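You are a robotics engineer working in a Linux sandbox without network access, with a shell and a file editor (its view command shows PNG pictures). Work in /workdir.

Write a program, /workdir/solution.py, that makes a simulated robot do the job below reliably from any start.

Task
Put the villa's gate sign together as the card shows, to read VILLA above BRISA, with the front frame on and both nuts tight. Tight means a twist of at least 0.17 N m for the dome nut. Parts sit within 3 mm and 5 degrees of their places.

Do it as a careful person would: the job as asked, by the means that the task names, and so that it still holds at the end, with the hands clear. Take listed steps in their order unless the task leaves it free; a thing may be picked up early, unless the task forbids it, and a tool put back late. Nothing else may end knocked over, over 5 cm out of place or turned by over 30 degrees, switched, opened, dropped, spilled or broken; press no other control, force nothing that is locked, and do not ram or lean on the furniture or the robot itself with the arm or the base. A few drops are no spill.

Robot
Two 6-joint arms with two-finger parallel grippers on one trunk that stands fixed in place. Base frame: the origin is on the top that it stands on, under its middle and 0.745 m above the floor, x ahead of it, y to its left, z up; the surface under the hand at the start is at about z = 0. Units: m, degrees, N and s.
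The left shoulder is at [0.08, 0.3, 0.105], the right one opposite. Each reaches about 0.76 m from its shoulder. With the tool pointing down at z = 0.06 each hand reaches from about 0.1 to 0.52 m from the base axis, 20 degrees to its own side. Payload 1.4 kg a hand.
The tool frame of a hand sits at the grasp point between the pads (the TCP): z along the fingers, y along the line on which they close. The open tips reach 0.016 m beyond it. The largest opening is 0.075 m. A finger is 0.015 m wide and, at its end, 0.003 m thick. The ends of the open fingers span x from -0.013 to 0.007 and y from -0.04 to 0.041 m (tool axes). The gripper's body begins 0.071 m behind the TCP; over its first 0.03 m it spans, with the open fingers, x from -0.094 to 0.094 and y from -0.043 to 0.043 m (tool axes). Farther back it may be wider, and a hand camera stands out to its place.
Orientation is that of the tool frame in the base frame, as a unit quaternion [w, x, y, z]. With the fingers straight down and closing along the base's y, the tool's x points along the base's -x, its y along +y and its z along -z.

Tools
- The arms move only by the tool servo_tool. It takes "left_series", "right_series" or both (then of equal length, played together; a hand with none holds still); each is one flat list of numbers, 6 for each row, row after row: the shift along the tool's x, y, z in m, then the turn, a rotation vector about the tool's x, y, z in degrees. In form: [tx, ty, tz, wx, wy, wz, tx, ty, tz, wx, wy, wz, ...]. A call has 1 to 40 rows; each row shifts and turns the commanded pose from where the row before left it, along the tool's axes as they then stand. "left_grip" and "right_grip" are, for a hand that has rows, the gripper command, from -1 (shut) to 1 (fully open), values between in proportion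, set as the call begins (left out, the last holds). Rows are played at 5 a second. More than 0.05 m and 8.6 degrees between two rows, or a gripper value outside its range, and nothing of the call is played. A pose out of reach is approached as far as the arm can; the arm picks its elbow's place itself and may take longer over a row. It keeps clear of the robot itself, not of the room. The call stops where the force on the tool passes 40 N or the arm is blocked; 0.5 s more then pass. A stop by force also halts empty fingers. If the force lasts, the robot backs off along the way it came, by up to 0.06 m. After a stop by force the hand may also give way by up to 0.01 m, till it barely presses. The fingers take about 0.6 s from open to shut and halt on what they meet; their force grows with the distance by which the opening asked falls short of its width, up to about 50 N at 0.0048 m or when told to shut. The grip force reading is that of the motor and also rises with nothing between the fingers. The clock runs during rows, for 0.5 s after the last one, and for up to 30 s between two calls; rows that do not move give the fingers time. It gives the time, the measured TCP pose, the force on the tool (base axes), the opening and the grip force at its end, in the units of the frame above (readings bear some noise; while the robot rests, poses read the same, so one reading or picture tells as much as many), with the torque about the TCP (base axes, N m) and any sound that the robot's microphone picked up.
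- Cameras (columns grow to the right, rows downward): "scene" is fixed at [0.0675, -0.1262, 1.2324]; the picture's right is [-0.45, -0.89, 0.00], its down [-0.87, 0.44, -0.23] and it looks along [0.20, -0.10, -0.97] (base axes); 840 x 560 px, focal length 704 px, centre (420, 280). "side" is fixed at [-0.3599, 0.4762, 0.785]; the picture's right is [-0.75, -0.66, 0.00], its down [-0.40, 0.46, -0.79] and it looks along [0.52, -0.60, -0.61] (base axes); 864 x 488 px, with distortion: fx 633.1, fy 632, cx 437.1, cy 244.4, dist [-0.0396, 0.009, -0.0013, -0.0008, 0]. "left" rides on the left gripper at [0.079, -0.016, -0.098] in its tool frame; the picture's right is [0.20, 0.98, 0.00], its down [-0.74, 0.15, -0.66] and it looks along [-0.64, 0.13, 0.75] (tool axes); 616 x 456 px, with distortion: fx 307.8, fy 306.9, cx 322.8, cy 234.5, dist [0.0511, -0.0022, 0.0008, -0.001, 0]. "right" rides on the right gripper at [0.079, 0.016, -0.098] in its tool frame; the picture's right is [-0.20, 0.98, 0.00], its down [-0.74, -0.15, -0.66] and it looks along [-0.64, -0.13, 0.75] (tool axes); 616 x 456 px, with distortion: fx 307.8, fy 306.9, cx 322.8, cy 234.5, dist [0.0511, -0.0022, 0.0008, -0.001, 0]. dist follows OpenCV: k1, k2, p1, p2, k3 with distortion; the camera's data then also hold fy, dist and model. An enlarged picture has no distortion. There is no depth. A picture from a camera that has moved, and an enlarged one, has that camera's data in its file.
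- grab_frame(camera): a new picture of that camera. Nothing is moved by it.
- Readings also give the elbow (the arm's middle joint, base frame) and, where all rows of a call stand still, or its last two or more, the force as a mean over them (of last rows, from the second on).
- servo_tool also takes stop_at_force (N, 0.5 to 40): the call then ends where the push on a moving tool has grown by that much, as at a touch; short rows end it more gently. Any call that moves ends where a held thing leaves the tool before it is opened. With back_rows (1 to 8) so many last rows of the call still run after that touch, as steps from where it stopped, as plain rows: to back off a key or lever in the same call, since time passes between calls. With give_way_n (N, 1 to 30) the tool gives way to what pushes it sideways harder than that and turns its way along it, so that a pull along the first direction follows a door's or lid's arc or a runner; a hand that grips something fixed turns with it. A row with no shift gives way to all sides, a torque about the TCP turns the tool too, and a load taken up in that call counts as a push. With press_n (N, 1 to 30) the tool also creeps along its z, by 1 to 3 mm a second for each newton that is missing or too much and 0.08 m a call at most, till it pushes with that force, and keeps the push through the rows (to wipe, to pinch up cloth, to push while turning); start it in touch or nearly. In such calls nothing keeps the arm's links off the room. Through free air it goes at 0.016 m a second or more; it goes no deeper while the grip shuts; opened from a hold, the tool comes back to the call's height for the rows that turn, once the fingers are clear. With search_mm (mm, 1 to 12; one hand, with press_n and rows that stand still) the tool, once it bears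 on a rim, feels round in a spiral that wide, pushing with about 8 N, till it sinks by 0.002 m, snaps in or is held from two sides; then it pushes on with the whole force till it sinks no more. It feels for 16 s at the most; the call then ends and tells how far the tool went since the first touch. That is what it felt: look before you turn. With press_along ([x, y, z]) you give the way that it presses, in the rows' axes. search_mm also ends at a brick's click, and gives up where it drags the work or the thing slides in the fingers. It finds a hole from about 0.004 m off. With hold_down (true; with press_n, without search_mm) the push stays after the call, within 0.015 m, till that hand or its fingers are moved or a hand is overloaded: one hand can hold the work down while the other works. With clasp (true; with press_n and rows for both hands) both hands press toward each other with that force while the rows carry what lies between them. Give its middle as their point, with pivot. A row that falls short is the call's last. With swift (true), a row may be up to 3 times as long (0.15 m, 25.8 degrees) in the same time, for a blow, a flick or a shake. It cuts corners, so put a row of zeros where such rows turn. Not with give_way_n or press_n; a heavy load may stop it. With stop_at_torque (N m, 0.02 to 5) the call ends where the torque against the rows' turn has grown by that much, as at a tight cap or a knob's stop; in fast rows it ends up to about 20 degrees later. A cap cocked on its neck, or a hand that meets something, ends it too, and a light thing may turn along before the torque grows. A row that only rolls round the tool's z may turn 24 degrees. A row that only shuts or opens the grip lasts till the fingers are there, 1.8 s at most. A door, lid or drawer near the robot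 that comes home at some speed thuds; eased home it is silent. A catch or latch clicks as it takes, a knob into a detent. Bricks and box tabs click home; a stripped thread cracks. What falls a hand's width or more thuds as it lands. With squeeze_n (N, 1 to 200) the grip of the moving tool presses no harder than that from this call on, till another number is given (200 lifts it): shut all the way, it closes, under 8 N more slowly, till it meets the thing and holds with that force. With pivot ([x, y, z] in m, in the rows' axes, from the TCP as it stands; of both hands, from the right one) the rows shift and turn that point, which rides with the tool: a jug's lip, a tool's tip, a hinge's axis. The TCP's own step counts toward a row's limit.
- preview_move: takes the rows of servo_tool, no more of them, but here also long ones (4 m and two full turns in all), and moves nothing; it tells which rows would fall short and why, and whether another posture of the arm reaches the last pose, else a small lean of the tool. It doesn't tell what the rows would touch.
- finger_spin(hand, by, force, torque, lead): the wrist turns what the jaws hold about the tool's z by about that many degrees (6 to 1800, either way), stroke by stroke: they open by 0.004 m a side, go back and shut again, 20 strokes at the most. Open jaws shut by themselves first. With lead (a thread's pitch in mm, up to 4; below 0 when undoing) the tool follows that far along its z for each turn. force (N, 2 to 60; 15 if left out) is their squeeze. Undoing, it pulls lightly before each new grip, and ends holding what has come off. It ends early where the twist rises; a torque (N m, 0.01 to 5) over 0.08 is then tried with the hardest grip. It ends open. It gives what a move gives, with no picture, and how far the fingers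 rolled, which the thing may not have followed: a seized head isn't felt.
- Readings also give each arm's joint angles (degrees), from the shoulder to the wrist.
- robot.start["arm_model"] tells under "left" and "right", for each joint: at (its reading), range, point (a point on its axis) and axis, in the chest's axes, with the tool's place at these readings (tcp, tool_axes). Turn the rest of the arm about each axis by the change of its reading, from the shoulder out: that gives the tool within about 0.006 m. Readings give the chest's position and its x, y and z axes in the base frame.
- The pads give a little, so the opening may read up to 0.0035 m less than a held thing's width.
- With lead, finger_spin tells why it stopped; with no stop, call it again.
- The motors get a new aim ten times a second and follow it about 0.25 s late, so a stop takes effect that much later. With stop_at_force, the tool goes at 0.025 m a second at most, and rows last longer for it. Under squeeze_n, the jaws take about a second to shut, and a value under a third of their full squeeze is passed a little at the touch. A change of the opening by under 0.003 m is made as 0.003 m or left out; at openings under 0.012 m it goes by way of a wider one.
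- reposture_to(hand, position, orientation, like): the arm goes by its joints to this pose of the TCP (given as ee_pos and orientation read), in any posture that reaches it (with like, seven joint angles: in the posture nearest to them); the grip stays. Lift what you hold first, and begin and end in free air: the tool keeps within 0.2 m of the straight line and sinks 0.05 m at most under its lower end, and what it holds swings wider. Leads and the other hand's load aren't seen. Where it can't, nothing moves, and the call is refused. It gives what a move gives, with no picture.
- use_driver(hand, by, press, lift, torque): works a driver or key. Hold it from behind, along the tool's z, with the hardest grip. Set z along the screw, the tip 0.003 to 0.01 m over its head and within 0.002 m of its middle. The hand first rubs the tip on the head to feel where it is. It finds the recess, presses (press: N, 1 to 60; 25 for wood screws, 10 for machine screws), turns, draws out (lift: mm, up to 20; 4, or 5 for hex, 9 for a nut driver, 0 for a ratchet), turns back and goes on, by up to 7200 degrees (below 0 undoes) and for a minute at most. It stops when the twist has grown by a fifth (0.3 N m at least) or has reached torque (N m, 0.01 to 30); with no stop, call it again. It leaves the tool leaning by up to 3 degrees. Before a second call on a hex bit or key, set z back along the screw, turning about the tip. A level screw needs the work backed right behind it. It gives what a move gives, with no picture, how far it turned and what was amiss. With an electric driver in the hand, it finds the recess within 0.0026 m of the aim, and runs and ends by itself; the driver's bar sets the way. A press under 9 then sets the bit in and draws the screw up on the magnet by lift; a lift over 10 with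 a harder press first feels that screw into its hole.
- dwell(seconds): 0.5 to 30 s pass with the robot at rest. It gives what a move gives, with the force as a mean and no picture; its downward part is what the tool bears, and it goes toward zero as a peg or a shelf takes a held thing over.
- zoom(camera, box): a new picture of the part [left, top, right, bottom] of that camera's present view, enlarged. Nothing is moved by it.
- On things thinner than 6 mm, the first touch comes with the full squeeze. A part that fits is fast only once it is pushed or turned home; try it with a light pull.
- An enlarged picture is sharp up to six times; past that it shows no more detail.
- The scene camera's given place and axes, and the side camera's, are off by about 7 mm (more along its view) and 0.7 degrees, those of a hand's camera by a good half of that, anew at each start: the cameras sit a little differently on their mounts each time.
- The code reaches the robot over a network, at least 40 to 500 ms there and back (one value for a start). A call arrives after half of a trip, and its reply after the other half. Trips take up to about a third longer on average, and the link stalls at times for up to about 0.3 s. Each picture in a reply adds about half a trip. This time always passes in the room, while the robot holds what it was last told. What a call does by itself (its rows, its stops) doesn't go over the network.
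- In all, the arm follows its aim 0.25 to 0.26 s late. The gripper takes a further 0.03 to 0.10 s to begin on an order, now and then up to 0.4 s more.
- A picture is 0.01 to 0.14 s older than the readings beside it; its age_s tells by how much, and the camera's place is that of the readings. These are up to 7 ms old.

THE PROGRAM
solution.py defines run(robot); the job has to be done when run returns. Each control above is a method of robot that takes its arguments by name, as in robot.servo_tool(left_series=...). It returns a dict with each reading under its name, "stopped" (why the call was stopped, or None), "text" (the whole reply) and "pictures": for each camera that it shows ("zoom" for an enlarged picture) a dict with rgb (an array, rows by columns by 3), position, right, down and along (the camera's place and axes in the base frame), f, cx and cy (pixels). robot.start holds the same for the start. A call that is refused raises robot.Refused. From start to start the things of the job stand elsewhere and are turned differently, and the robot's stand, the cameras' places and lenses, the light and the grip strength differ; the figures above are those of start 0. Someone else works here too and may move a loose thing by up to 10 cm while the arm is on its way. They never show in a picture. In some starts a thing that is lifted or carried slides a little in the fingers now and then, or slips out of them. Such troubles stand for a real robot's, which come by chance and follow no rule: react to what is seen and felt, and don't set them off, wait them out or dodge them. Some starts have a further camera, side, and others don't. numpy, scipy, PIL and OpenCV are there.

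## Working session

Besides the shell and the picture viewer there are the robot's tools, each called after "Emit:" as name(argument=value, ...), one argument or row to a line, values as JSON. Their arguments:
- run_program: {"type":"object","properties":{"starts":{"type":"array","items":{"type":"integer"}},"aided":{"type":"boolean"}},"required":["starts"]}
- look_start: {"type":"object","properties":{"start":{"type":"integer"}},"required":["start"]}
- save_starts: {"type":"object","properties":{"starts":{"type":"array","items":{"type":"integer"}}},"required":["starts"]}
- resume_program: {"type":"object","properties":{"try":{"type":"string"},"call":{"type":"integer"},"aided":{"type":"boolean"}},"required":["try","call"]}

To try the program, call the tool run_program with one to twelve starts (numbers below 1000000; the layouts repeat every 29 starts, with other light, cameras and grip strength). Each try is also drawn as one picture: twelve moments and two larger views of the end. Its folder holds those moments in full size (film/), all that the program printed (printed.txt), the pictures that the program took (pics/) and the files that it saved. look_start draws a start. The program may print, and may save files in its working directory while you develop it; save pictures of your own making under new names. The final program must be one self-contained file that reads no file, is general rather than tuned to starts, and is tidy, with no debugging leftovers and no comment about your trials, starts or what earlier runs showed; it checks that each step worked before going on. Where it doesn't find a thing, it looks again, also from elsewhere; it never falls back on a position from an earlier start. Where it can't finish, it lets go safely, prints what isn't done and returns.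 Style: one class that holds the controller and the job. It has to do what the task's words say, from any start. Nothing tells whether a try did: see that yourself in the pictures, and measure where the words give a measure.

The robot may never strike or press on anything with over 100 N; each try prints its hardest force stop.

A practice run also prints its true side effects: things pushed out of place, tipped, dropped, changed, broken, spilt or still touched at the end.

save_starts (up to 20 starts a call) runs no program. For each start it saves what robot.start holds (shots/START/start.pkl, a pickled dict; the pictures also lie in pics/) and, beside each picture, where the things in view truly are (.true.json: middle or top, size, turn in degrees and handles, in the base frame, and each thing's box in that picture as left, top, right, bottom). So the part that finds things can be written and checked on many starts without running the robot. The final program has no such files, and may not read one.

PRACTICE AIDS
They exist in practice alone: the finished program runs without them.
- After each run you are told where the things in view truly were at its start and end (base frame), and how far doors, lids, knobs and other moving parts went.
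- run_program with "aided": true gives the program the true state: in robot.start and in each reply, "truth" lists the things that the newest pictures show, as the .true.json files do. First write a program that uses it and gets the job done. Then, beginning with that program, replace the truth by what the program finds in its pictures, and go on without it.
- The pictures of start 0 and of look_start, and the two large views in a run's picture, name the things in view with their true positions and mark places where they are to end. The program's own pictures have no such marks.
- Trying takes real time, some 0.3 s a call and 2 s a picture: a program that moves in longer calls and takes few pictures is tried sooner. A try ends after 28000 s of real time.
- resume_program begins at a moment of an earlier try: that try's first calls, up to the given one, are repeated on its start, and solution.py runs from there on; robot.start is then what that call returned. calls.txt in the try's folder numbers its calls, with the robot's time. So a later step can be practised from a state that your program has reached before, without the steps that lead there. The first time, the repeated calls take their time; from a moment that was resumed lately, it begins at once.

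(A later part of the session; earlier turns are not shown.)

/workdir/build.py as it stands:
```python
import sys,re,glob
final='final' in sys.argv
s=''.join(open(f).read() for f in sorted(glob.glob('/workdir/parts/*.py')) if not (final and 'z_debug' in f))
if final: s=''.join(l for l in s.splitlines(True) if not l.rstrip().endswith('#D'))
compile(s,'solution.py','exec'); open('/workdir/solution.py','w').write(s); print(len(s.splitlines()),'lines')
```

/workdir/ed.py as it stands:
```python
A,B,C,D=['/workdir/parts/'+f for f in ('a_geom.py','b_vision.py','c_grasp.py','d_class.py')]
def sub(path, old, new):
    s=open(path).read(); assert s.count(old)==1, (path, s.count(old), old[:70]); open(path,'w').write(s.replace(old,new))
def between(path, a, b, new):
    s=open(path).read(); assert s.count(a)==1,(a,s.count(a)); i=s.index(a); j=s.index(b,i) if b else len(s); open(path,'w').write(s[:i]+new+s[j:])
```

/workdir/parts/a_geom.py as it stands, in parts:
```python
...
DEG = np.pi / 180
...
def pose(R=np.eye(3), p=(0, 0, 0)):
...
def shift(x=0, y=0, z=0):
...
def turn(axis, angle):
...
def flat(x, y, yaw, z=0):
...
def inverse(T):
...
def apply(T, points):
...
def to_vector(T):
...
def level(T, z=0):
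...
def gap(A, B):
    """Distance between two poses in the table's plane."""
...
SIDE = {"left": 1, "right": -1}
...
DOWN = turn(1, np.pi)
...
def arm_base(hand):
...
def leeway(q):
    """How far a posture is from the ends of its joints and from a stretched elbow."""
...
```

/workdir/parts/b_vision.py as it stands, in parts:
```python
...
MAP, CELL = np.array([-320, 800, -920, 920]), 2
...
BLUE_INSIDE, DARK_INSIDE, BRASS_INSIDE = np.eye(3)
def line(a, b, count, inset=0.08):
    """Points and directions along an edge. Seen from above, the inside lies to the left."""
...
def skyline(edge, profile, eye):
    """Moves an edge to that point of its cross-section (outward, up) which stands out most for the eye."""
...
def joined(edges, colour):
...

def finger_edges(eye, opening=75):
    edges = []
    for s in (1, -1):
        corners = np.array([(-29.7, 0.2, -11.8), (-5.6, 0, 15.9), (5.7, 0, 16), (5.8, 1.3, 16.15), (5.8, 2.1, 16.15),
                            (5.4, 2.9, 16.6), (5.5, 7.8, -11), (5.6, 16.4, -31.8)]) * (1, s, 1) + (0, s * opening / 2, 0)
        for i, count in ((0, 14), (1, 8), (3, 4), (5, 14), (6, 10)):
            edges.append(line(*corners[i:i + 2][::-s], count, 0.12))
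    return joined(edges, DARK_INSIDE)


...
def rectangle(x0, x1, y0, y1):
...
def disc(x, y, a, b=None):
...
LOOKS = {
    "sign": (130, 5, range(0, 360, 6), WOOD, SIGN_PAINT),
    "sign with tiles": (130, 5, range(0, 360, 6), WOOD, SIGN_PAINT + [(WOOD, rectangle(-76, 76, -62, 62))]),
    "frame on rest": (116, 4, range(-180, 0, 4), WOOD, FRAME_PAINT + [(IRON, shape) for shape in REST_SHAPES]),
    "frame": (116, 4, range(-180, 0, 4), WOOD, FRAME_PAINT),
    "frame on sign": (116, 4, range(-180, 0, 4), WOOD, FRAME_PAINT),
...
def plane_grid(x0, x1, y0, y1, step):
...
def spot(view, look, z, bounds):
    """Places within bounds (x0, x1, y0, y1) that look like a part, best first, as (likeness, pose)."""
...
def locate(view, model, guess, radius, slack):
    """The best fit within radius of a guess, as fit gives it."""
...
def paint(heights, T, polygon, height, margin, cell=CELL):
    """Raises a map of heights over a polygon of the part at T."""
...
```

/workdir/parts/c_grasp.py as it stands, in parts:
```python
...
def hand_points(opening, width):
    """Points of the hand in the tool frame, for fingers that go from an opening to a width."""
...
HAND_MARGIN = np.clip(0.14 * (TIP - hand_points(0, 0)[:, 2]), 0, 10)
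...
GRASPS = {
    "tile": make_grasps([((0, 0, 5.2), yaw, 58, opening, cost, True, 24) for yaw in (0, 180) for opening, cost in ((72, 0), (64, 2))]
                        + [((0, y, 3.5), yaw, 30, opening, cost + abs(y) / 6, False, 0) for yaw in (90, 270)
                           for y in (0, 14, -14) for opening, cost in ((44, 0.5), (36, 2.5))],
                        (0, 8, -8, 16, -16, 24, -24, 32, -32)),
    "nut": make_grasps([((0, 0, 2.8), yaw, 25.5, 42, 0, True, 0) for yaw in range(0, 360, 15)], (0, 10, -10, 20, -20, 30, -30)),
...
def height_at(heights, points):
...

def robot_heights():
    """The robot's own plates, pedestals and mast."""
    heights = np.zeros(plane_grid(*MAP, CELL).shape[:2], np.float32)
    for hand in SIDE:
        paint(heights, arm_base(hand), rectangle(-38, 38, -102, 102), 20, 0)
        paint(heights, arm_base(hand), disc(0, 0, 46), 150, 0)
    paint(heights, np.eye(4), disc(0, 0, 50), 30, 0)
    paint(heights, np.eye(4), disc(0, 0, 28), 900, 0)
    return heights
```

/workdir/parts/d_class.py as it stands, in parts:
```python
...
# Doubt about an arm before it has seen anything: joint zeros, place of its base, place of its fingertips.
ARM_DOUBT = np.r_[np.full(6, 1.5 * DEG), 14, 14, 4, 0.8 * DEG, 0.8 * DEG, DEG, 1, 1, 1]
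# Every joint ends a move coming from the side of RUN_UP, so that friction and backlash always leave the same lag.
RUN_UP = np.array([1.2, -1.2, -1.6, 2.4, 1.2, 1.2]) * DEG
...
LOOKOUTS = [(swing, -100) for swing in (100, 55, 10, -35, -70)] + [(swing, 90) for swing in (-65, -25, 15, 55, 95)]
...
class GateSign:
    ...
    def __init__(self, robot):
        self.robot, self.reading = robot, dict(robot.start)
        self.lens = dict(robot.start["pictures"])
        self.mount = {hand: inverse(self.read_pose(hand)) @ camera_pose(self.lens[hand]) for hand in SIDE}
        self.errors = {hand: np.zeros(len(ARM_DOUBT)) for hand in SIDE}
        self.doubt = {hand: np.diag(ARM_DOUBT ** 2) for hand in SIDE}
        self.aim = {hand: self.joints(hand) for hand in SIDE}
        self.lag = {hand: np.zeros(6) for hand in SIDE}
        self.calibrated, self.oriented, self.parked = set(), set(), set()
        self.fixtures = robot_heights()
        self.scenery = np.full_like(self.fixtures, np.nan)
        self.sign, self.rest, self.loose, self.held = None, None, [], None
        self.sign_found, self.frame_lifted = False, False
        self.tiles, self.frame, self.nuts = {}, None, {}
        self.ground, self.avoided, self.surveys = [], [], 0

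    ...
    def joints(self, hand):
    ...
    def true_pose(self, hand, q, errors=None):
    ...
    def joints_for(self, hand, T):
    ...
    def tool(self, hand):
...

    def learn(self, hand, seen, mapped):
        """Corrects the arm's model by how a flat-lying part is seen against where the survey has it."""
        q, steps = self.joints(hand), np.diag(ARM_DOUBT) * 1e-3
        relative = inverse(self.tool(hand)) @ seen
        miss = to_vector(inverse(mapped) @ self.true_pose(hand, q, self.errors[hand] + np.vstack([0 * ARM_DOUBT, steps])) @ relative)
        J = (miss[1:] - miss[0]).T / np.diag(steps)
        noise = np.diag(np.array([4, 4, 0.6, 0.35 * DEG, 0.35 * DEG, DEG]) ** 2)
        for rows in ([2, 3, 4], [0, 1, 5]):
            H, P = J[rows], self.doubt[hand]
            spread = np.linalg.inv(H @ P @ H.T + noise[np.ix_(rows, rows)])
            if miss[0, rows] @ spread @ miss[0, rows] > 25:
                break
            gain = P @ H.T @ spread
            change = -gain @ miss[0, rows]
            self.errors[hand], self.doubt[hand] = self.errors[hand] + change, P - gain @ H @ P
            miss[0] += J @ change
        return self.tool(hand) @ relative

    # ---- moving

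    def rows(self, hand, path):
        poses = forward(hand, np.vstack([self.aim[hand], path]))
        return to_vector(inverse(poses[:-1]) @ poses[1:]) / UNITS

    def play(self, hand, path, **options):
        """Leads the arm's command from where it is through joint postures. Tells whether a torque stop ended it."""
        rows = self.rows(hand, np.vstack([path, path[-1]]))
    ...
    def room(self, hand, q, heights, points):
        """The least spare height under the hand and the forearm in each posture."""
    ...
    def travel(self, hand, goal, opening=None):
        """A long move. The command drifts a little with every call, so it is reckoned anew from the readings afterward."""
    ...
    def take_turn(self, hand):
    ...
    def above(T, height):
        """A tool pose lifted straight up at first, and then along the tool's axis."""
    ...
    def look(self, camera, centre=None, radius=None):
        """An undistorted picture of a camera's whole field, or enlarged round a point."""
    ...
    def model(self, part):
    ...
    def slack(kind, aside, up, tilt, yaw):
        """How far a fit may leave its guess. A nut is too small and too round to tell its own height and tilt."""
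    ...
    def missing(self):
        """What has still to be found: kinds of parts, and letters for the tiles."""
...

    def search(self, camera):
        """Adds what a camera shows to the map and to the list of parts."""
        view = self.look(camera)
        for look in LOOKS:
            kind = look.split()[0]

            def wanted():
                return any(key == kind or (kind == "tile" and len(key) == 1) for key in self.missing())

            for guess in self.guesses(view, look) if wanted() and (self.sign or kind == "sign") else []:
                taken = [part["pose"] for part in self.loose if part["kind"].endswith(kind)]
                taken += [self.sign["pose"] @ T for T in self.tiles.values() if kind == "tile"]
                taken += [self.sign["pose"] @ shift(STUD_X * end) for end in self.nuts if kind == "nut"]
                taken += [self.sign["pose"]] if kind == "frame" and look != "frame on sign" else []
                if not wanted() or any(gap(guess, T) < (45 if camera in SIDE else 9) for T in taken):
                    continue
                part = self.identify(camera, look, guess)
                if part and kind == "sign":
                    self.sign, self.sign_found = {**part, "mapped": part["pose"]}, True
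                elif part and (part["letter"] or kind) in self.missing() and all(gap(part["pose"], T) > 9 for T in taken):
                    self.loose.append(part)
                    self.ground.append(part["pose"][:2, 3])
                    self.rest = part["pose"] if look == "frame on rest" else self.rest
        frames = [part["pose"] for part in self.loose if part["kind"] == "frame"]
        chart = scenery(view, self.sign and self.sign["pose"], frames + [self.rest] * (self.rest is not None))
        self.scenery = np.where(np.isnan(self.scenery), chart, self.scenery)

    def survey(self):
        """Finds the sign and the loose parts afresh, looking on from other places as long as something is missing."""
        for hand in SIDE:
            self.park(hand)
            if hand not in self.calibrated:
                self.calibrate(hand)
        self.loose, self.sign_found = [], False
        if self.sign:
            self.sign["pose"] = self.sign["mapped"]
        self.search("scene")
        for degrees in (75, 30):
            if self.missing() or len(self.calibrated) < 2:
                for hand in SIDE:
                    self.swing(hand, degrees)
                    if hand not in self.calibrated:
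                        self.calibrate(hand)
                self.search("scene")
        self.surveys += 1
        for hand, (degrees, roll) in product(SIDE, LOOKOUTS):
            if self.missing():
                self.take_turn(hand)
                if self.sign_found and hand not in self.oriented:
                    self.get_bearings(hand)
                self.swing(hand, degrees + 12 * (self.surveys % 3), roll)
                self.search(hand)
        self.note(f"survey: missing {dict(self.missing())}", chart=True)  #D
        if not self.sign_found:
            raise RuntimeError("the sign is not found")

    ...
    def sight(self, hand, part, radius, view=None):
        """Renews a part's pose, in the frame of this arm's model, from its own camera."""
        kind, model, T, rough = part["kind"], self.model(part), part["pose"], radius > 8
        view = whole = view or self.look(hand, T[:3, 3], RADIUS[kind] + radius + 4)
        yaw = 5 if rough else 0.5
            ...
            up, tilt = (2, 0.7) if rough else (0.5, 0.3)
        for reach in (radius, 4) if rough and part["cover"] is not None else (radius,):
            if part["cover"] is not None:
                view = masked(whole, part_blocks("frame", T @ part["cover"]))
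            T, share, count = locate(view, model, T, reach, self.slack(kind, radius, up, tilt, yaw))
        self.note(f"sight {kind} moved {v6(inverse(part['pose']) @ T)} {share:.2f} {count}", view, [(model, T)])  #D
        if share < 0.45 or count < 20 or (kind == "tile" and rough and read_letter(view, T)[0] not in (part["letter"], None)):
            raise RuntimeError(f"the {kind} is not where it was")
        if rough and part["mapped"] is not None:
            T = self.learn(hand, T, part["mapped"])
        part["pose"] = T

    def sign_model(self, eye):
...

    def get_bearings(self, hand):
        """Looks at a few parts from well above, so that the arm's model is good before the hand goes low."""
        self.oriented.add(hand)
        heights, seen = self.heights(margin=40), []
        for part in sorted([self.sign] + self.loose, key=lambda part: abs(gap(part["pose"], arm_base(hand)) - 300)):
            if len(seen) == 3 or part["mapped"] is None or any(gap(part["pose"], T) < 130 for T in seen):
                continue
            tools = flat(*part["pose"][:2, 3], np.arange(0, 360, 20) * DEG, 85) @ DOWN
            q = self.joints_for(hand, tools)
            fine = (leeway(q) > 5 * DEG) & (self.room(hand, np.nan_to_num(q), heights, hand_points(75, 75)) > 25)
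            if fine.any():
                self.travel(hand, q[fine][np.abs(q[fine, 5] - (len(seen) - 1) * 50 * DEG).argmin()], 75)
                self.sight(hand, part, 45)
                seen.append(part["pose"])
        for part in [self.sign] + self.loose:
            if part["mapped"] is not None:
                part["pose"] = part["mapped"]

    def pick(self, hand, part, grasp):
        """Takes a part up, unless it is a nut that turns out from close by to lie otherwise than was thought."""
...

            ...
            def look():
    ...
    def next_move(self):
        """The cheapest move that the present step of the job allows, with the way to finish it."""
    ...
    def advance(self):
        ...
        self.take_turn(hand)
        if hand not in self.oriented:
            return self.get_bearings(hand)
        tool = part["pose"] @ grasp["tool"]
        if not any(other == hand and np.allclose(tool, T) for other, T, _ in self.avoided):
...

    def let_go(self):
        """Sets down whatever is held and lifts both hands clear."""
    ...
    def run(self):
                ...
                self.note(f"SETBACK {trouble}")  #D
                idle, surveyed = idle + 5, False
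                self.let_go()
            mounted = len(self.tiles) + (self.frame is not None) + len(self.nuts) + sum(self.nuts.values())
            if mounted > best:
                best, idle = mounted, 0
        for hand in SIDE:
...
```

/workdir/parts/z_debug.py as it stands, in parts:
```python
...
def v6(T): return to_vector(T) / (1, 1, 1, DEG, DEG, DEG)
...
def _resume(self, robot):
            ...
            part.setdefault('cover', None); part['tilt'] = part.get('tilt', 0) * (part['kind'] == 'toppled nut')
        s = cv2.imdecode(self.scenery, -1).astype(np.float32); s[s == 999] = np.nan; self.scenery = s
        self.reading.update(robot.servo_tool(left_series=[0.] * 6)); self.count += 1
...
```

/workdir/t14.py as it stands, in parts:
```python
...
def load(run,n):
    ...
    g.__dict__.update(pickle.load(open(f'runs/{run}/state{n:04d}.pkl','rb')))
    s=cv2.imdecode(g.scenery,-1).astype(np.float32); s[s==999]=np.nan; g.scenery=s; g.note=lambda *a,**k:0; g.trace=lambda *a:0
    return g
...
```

```bash
cd /workdir && export PYTHONPATH=.:$PYTHONPATH && cat > /tmp/e.py <<'E'
from ed import *
sub(B,"def finger_edges(",'''def foot_edges(eye):
    """The inner end of the plate that an arm stands on."""
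    corners = [(34.5, 50), (34.5, 98), (-34.5, 98), (-34.5, 50)]
    return joined([skyline(line(a, b, 16, 0.1), [(0, 0), (0, 5)], eye) for a, b in zip(corners, corners[1:])], DARK_INSIDE)


def finger_edges(''')
between(C,"def robot_heights(",None,'''def robot_heights(offsets):
    """The robot's own plates, pedestals and mast, given how far off each arm's foot appears on the map."""
    heights = np.zeros(plane_grid(*MAP, CELL).shape[:2], np.float32)
    for hand in SIDE:
        paint(heights, shift(*offsets[hand]) @ arm_base(hand), rectangle(-36, 36, -99, 99), 16, 0)
        paint(heights, shift(*offsets[hand]) @ arm_base(hand), disc(0, 0, 46), 150, 0)
    for radius, height in ((50, 30), (28, 900)):
        paint(heights, shift(*sum(offsets.values()) / 2), disc(0, 0, radius), height, 0)
    return heights
''')
sub(D,"        self.fixtures = robot_heights()\n","        self.feet = dict.fromkeys(SIDE, np.zeros(2))\n        self.fixtures = robot_heights(self.feet)\n")
sub(D,"6, 1.5 * DEG), 14, 14, 4,","6, 1.5 * DEG), 12, 12, 4,")
between(D,"    def learn(self","    # ---- moving",'''    def corrected(self, hand, errors, doubt, q, relative, mapped):
        """An arm's errors and doubt after it has seen a flat-lying part of the map, and how surprising that sight was.

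        The part's place on the table is left out if it is too surprising, for then the part has been moved.
        """
        steps = np.diag(ARM_DOUBT) * 1e-3
        miss = to_vector(inverse(mapped) @ self.true_pose(hand, q, errors + np.vstack([0 * ARM_DOUBT, steps])) @ relative)
        J = (miss[1:] - miss[0]).T / np.diag(steps)
        noise = np.diag(np.array([4, 4, 0.6, 0.35 * DEG, 0.35 * DEG, DEG]) ** 2)
        for rows in ([2, 3, 4], [0, 1, 5]):
            spread = np.linalg.inv(J[rows] @ doubt @ J[rows].T + noise[np.ix_(rows, rows)])
            surprise = min(miss[0, rows] @ spread @ miss[0, rows], ODD)
            if surprise == ODD:
                break
            gain = doubt @ J[rows].T @ spread
            change = -gain @ miss[0, rows]
            errors, doubt = errors + change, doubt - gain @ J[rows] @ doubt
            miss[0] += J @ change
        return errors, doubt, surprise

    def learn(self, hand, sightings):
        """Makes the arm's model anew from a few sightings, of which any one may be of a part that has been moved."""
        trials = []
        for first in range(len(sightings)):
            errors, doubt, total = np.r_[np.zeros(6), self.feet[hand], np.zeros(7)], np.diag(ARM_DOUBT ** 2), 0
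            for sighting in sightings[first:] + sightings[:first]:
                errors, doubt, surprise = self.corrected(hand, errors, doubt, *sighting)
                total += surprise
            trials.append((total, errors, doubt))
        self.trace(f"bearings {hand} {np.round([trial[0] for trial in trials])}")  #D
        _, self.errors[hand], self.doubt[hand] = min(trials, key=lambda trial: trial[0])

''')
sub(D,"# Every joint ends","ODD = 25  # squared standard deviations beyond which a sighting is not believed\n# Every joint ends")
sub(D,'''        if rough and part["mapped"] is not None:
            T = self.learn(hand, T, part["mapped"])
        part["pose"] = T
''','''        sighting = self.joints(hand), inverse(self.tool(hand)) @ T, part["mapped"]
        if rough and part["mapped"] is not None and hand in self.oriented:
            self.errors[hand], self.doubt[hand], _ = self.corrected(hand, self.errors[hand], self.doubt[hand], *sighting)
        part["pose"] = self.tool(hand) @ sighting[1]
        return sighting
''')
sub(D,'''            T, share, count = locate(view, model, T, reach, self.slack(kind, radius, up, tilt, yaw))
''','''            T, share, count = locate(view, model, T, reach, slack)
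        if share < 0.7 and radius > 30:
            bounds = np.repeat(guess[:2, 3], 2) + (-radius, radius, -radius, radius)
            places = [S for look in LOOKS if look.split()[0] == kind for _, S in spot(view, look, guess[2, 3], bounds)[:2]]
            T, share, count = max([(T, share, count)] + [locate(view, model, pose(guess[:3, :3], S[:3, 3]), 12, slack)
                                                         for S in places], key=lambda result: result[2])
''')
sub(D,'''        kind, model, T, rough = part["kind"], self.model(part), part["pose"], radius > 8
''','''        kind, model, rough = part["kind"], self.model(part), radius > 8
        T = guess = part["pose"]
''')
sub(D,'''        for reach in (radius, 4) if''','''        slack = self.slack(kind, radius, min(up, 20), tilt, yaw)
        for reach in (radius, 4) if''')
sub(D,'"""Renews a part\'s pose, in the frame of this arm\'s model, from its own camera."""','"""Renews a part\'s pose, in the frame of this arm\'s model, from its own camera. Returns the sighting."""')
between(D,"    def get_bearings(self","    def pick(self",'''    def get_bearings(self, hand):
        """Looks at a few parts from well above, so that the arm's model is good before the hand goes low."""
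        heights, sightings = self.heights(margin=40), []
        parts = [part for part in [self.sign] + self.loose if part["mapped"] is not None]
        for part in sorted(parts, key=lambda part: abs(gap(part["mapped"], arm_base(hand)) - 300)):
            if len(sightings) == 4 or any(gap(part["mapped"], T) < 110 for *_, T in sightings):
                continue
            q = self.joints_for(hand, flat(*part["mapped"][:2, 3], np.arange(0, 360, 20) * DEG, 85) @ DOWN)
            fine = (leeway(q) > 5 * DEG) & (self.room(hand, np.nan_to_num(q), heights, hand_points(75, 75)) > 25)
            if fine.any():
                self.travel(hand, q[fine][np.abs(q[fine, 5] - (len(sightings) - 1.5) * 40 * DEG).argmin()], 75)
                with suppress(RuntimeError):
                    sightings.append(self.sight(hand, {**part, "pose": part["mapped"]}, 60))
        if not sightings:
            raise RuntimeError(f"the {hand} hand's camera finds nothing of what is on the map")
        self.learn(hand, sightings)
        self.oriented.add(hand)

''')
sub(D,'''    def search(self, camera):
''','''    def find_feet(self):
        """Puts the robot itself on the map where the scene camera shows it, since that camera is a little off."""
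        view, found = self.look("scene"), {}
        for hand in SIDE:
            guess = level(arm_base(hand)) @ turn(2, np.pi * (hand == "left"))
            T, share, count = locate(view, foot_edges, guess, 45, (20, 20, 0.1, 0.01, 0.01, 1))
            if share > 0.65 and count > 25:
                found[hand] = (T - guess)[:2, 3]
        if found:
            self.feet = {hand: found.get(hand, sum(found.values()) / len(found)) for hand in SIDE}
        self.trace(f"feet {self.feet}")  #D
        self.fixtures = robot_heights(self.feet)
        for hand in SIDE:
            self.errors[hand][6:8] = self.feet[hand]

    def search(self, camera):
''')
sub(D,'''        self.loose, self.sign_found = [], False
        if self.sign:''','''        if not self.surveys:
            self.find_feet()
        self.loose, self.sign_found = [], False
        if self.sign:''')
sub(D,'''                idle, surveyed = idle + 5, False
                self.let_go()
''','''                idle, surveyed = idle + 5, False
                self.let_go()
                if 20 <= idle < 26:
                    self.oriented.clear()
''')
sub('/workdir/parts/z_debug.py',"        s = cv2.imdecode(self.scenery","        self.fixtures = robot_heights(self.feet)\n        s = cv2.imdecode(self.scenery")
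sub('/workdir/t14.py',"    s=cv2.imdecode","    g.fixtures=robot_heights(g.feet)\n    s=cv2.imdecode")
E
python3 /tmp/e.py && python3 build.py && sed -n '/    def sight(self/,/def sign_model/p' parts/d_class.py && cat > /tmp/a.py <<'E'
from t14 import *
g=load('039_start16',455); g.avoided=[]
for dy in (-20,-22,-24):
  g.fixtures=robot_heights({'left':np.array([-6,dy]),'right':np.array([-1,-21.])})
  part=[p for p in g.loose if p['kind']=='tile'][0]; print(dy,S.v6(part['pose']), g.errors['left'][:6]/DEG, g.errors['left'][6:9])
  H=g.heights([part]); G=GRASPS['tile']; hand='left'
  for gr in G:
    T=part['pose']@gr['tool']; q=g.joints_for(hand,np.array([g.above(T,h) for h in (0,18,32,45)]))
    if (leeway(q)>2*DEG).all() and g.room(hand,q,H,gr['points']).min()>-3:
        P=apply(T,gr['points']); r=P[:,2]-HAND_MARGIN-height_at(H,P); i=r.argmin()
        print(gr['width'],gr['opening'],f"{gr['cost']:.1f} lee {leeway(q).min()/DEG:.0f}",'room',g.room(hand,q,H,gr['points']),np.round(q[0]/DEG))
  try: m=g.next_move()[0]; print(m[0],m[1],m[2]['width'],m[2]['cost'],m[4])
  except Exception as e: print(e)
E
python3 /tmp/a.py | head -60 | cut -c1-140
```

```text
1758 lines
    def sight(self, hand, part, radius, view=None):
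        """Renews a part's pose, in the frame of this arm's model, from its own camera. Returns the sighting."""
        kind, model, rough = part["kind"], self.model(part), radius > 8
        T = guess = part["pose"]
        view = whole = view or self.look(hand, T[:3, 3], RADIUS[kind] + radius + 4)
        yaw = 5 if rough else 0.5
        up, tilt = (1.2, 0.5) if kind == "sign" and radius < 30 else (radius, yaw)
        if part["cover"] is not None:
            up, tilt = (2, 0.7) if rough else (0.5, 0.3)
        slack = self.slack(kind, radius, min(up, 20), tilt, yaw)
        for reach in (radius, 4) if rough and part["cover"] is not None else (radius,):
            if part["cover"] is not None:
                view = masked(whole, part_blocks("frame", T @ part["cover"]))
            T, share, count = locate(view, model, T, reach, slack)
        if share < 0.7 and radius > 30:
            bounds = np.repeat(guess[:2, 3], 2) + (-radius, radius, -radius, radius)
            places = [S for look in LOOKS if look.split()[0] == kind for _, S in spot(view, look, guess[2, 3], bounds)[:2]]
            T, share, count = max([(T, share, count)] + [locate(view, model, pose(guess[:3, :3], S[:3, 3]), 12, slack)
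                                                         for S in places], key=lambda result: result[2])
        self.note(f"sight {kind} moved {v6(inverse(part['pose']) @ T)} {share:.2f} {count}", view, [(model, T)])  #D
        if share < 0.45 or count < 20 or (kind == "tile" and rough and read_letter(view, T)[0] not in (part["letter"], None)):
            raise RuntimeError(f"the {kind} is not where it was")
        sighting = self.joints(hand), inverse(self.tool(hand)) @ T, part["mapped"]
        if rough and part["mapped"] is not None and hand in self.oriented:
            self.errors[hand], self.doubt[hand], _ = self.corrected(hand, self.errors[hand], self.doubt[hand], *sighting)
        part["pose"] = self.tool(hand) @ sighting[1]
        return sighting

    def sign_model(self, eye):
-20 [ 43.02 407.68   0.     0.     0.    36.13] [ 0.38  0.45  1.39  1.2  -1.02  1.68] [  3.07 -26.11   2.64]
30 44 2.3 lee 18 room [ 2.81 20.81 34.27 46.76] [109.   1. 133.  59.  95. -18.]
30 44 4.5 lee 14 room [ 2.48 20.48 33.27 45.15] [110.   9. 128.  63.  97. -16.]
30 44 7.6 lee 10 room [ 2.18 20.18 32.05 43.07] [111.  18. 123.  67.  98. -14.]
30 36 4.3 lee 18 room [ 2.81 20.81 34.27 46.76] [109.   1. 133.  59.  95. -18.]
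30 36 6.5 lee 14 room [ 2.48 20.48 33.27 45.15] [110.   9. 128.  63.  97. -16.]
30 36 9.6 lee 10 room [ 2.18 20.18 32.05 43.07] [111.  18. 123.  67.  98. -14.]
30 44 3.3 lee 22 room [ 3.15 21.15 35.02 47.89] [108.  -5. 135.  54.  93. -19.]
30 44 4.6 lee 18 room [ 2.81 20.81 34.27 46.76] [110.   4. 130.  59.  95. -17.]
30 44 6.8 lee 14 room [ 2.48 20.48 33.27 45.15] [111.  12. 125.  64.  96. -15.]
30 44 9.9 lee 9 room [ 2.18 20.18 32.05 43.07] [112.  20. 120.  68.  97. -13.]
30 36 5.3 lee 22 room [ 3.15 21.15 35.02 47.89] [108.  -5. 135.  54.  93. -19.]
30 36 6.6 lee 18 room [ 2.81 20.81 34.27 46.76] [110.   4. 130.  59.  95. -17.]
30 36 8.8 lee 14 room [ 2.48 20.48 33.27 45.15] [111.  12. 125.  64.  96. -15.]
30 36 11.9 lee 9 room [ 2.18 20.18 32.05 43.07] [112.  20. 120.  68.  97. -13.]
12.121150474409077 left 30 2.2777777777777777 False
-22 [ 43.02 407.68   0.     0.     0.    36.13] [ 0.38  0.45  1.39  1.2  -1.02  1.68] [  3.07 -26.11   2.64]
30 44 0.9 lee 22 room [ 3.15 21.15 35.02 47.89] [107.  -8. 138.  55.  93. -20.]
30 44 2.3 lee 18 room [ 2.81 20.81 34.27 46.76] [109.   1. 133.  59.  95. -18.]
30 44 4.5 lee 14 room [ 2.48 20.48 33.27 45.15] [110.   9. 128.  63.  97. -16.]
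30 44 7.6 lee 10 room [ 2.18 20.18 32.05 43.07] [111.  18. 123.  67.  98. -14.]
30 36 2.9 lee 22 room [ 3.15 21.15 35.02 47.89] [107.  -8. 138.  55.  93. -20.]
30 36 4.3 lee 18 room [ 2.81 20.81 34.27 46.76] [109.   1. 133.  59.  95. -18.]
30 36 6.5 lee 14 room [ 2.48 20.48 33.27 45.15] [110.   9. 128.  63.  97. -16.]
30 36 9.6 lee 10 room [ 2.18 20.18 32.05 43.07] [111.  18. 123.  67.  98. -14.]
30 44 2.8 lee 26 room [ 3.5 21.5 35.5 48.5] [106. -14. 140.  50.  90. -22.]
30 44 3.3 lee 22 room [ 3.15 21.15 35.02 47.89] [108.  -5. 135.  54.  93. -19.]
30 44 4.6 lee 18 room [ 2.81 20.81 34.27 46.76] [110.   4. 130.  59.  95. -17.]
30 44 6.8 lee 14 room [ 2.48 20.48 33.27 45.15] [111.  12. 125.  64.  96. -15.]
30 44 9.9 lee 9 room [ 2.18 20.18 32.05 43.07] [112.  20. 120.  68.  97. -13.]
30 36 4.8 lee 26 room [ 3.5 21.5 35.5 48.5] [106. -14. 140.  50.  90. -22.]
30 36 5.3 lee 22 room [ 3.15 21.15 35.02 47.89] [108.  -5. 135.  54.  93. -19.]
30 36 6.6 lee 18 room [ 2.81 20.81 34.27 46.76] [110.   4. 130.  59.  95. -17.]
30 36 8.8 lee 14 room [ 2.48 20.48 33.27 45.15] [111.  12. 125.  64.  96. -15.]
30 36 11.9 lee 9 room [ 2.18 20.18 32.05 43.07] [112.  20. 120.  68.  97. -13.]
12.121150474409077 left 30 2.2777777777777777 False
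-24 [ 43.02 407.68   0.     0.     0.    36.13] [ 0.38  0.45  1.39  1.2  -1.02  1.68] [  3.07 -26.11   2.64]
30 44 0.9 lee 22 room [ 3.15 21.15 35.02 47.89] [107.  -8. 138.  55.  93. -20.]
30 44 2.3 lee 18 room [ 2.81 20.81 34.27 46.76] [109.   1. 133.  59.  95. -18.]
30 44 4.5 lee 14 room [ 2.48 20.48 33.27 45.15] [110.   9. 128.  63.  97. -16.]
30 44 7.6 lee 10 room [ 2.18 20.18 32.05 43.07] [111.  18. 123.  67.  98. -14.]
30 36 2.9 lee 22 room [ 3.15 21.15 35.02 47.89] [107.  -8. 138.  55.  93. -20.]
30 36 4.3 lee 18 room [ 2.81 20.81 34.27 46.76] [109.   1. 133.  59.  95. -18.]
30 36 6.5 lee 14 room [ 2.48 20.48 33.27 45.15] [110.   9. 128.  63.  97. -16.]
30 36 9.6 lee 10 room [ 2.18 20.18 32.05 43.07] [111.  18. 123.  67.  98. -14.]
30 44 2.8 lee 26 room [ 3.5 21.5 35.5 48.5] [106. -14. 140.  50.  90. -22.]
30 44 3.3 lee 22 room [ 3.15 21.15 35.02 47.89] [108.  -5. 135.  54.  93. -19.]
30 44 4.6 lee 18 room [ 2.81 20.81 34.27 46.76] [110.   4. 130.  59.  95. -17.]
30 44 6.8 lee 14 room [ 2.48 20.48 33.27 45.15] [111.  12. 125.  64.  96. -15.]
30 44 9.9 lee 9 room [ 2.18 20.18 32.05 43.07] [112.  20. 120.  68.  97. -13.]
30 36 4.8 lee 26 room [ 3.5 21.5 35.5 48.5] [106. -14. 140.  50.  90. -22.]
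30 36 5.3 lee 22 room [ 3.15 21.15 35.02 47.89] [108.  -5. 135.  54.  93. -19.]
30 36 6.6 lee 18 room [ 2.81 20.81 34.27 46.76] [110.   4. 130.  59.  95. -17.]
30 36 8.8 lee 14 room [ 2.48 20.48 33.27 45.15] [111.  12. 125.  64.  96. -15.]
30 36 11.9 lee 9 room [ 2.18 20.18 32.05 43.07] [112.  20. 120.  68.  97. -13.]
30 36 6.6 lee 18 room [ 2.81 20.81 34.27 46.76] [108.  -2. 136.  58.  95. -19.]
30 36 8.8 lee 15 room [ 2.48 20.48 33.27 45.15] [109.   7. 131.  62.  97. -17.]
30 36 11.9 lee 11 room [ 2.18 20.18 32.05 43.07] [111.  15. 127.  66.  98. -15.]
12.121150474409077 left 30 2.2777777777777777 False
```

```bash
cd /workdir && export PYTHONPATH=.:$PYTHONPATH && cat > /tmp/e.py <<'E'
from ed import *
sub(D,'''                if 20 <= idle < 26:
                    self.oriented.clear()
''','')
sub(D,'''        self.surveys += 1
        for hand, (degrees, roll) in product(SIDE, LOOKOUTS):
            if self.missing():
                self.take_turn(hand)
                if self.sign_found and hand not in self.oriented:
                    self.get_bearings(hand)
''','''        self.surveys += 1
        for hand in SIDE:
            if self.sign_found and hand not in self.oriented:
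                self.get_bearings(hand)
        for hand, (degrees, roll) in product(SIDE, LOOKOUTS):
            if self.missing():
                self.take_turn(hand)
''')
sub(D,'''            if fine.any():
                self.travel(hand, q[fine][np.abs(q[fine, 5] - (len(sightings) - 1.5) * 40 * DEG).argmin()], 75)
                with suppress(RuntimeError):
                    sightings.append(self.sight(hand, {**part, "pose": part["mapped"]}, 60))
        if not sightings:
            raise RuntimeError(f"the {hand} hand's camera finds nothing of what is on the map")
        self.learn(hand, sightings)
        self.oriented.add(hand)
''','''            if fine.any():
                self.take_turn(hand)
                with suppress(RuntimeError):
                    self.travel(hand, q[fine][np.abs(q[fine, 5] - (len(sightings) - 1.5) * 40 * DEG).argmin()], 75)
                    sightings.append(self.sight(hand, {**part, "pose": part["mapped"]}, 60))
        if sightings:
            self.learn(hand, sightings)
            self.oriented.add(hand)
''')
sub(D,'''        if hand not in self.oriented:
            return self.get_bearings(hand)
''','')
sub(D,'''        if rough and part["mapped"] is not None and hand in self.oriented:''','''        if 8 < radius < 30 and part["mapped"] is not None:''')
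E
python3 /tmp/e.py && python3 build.py && sed -n '/    def survey(self/,/def surroundings/p' parts/d_class.py
```

```text
1755 lines
    def survey(self):
        """Finds the sign and the loose parts afresh, looking on from other places as long as something is missing."""
        for hand in SIDE:
            self.park(hand)
            if hand not in self.calibrated:
                self.calibrate(hand)
        if not self.surveys:
            self.find_feet()
        self.loose, self.sign_found = [], False
        if self.sign:
            self.sign["pose"] = self.sign["mapped"]
        self.search("scene")
        for degrees in (75, 30):
            if self.missing() or len(self.calibrated) < 2:
                for hand in SIDE:
                    self.swing(hand, degrees)
                    if hand not in self.calibrated:
                        self.calibrate(hand)
                self.search("scene")
        self.surveys += 1
        for hand in SIDE:
            if self.sign_found and hand not in self.oriented:
                self.get_bearings(hand)
        for hand, (degrees, roll) in product(SIDE, LOOKOUTS):
            if self.missing():
                self.take_turn(hand)
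                self.swing(hand, degrees + 12 * (self.surveys % 3), roll)
                self.search(hand)
        self.note(f"survey: missing {dict(self.missing())}", chart=True)  #D
        if not self.sign_found:
            raise RuntimeError("the sign is not found")

    def surroundings(self):
```

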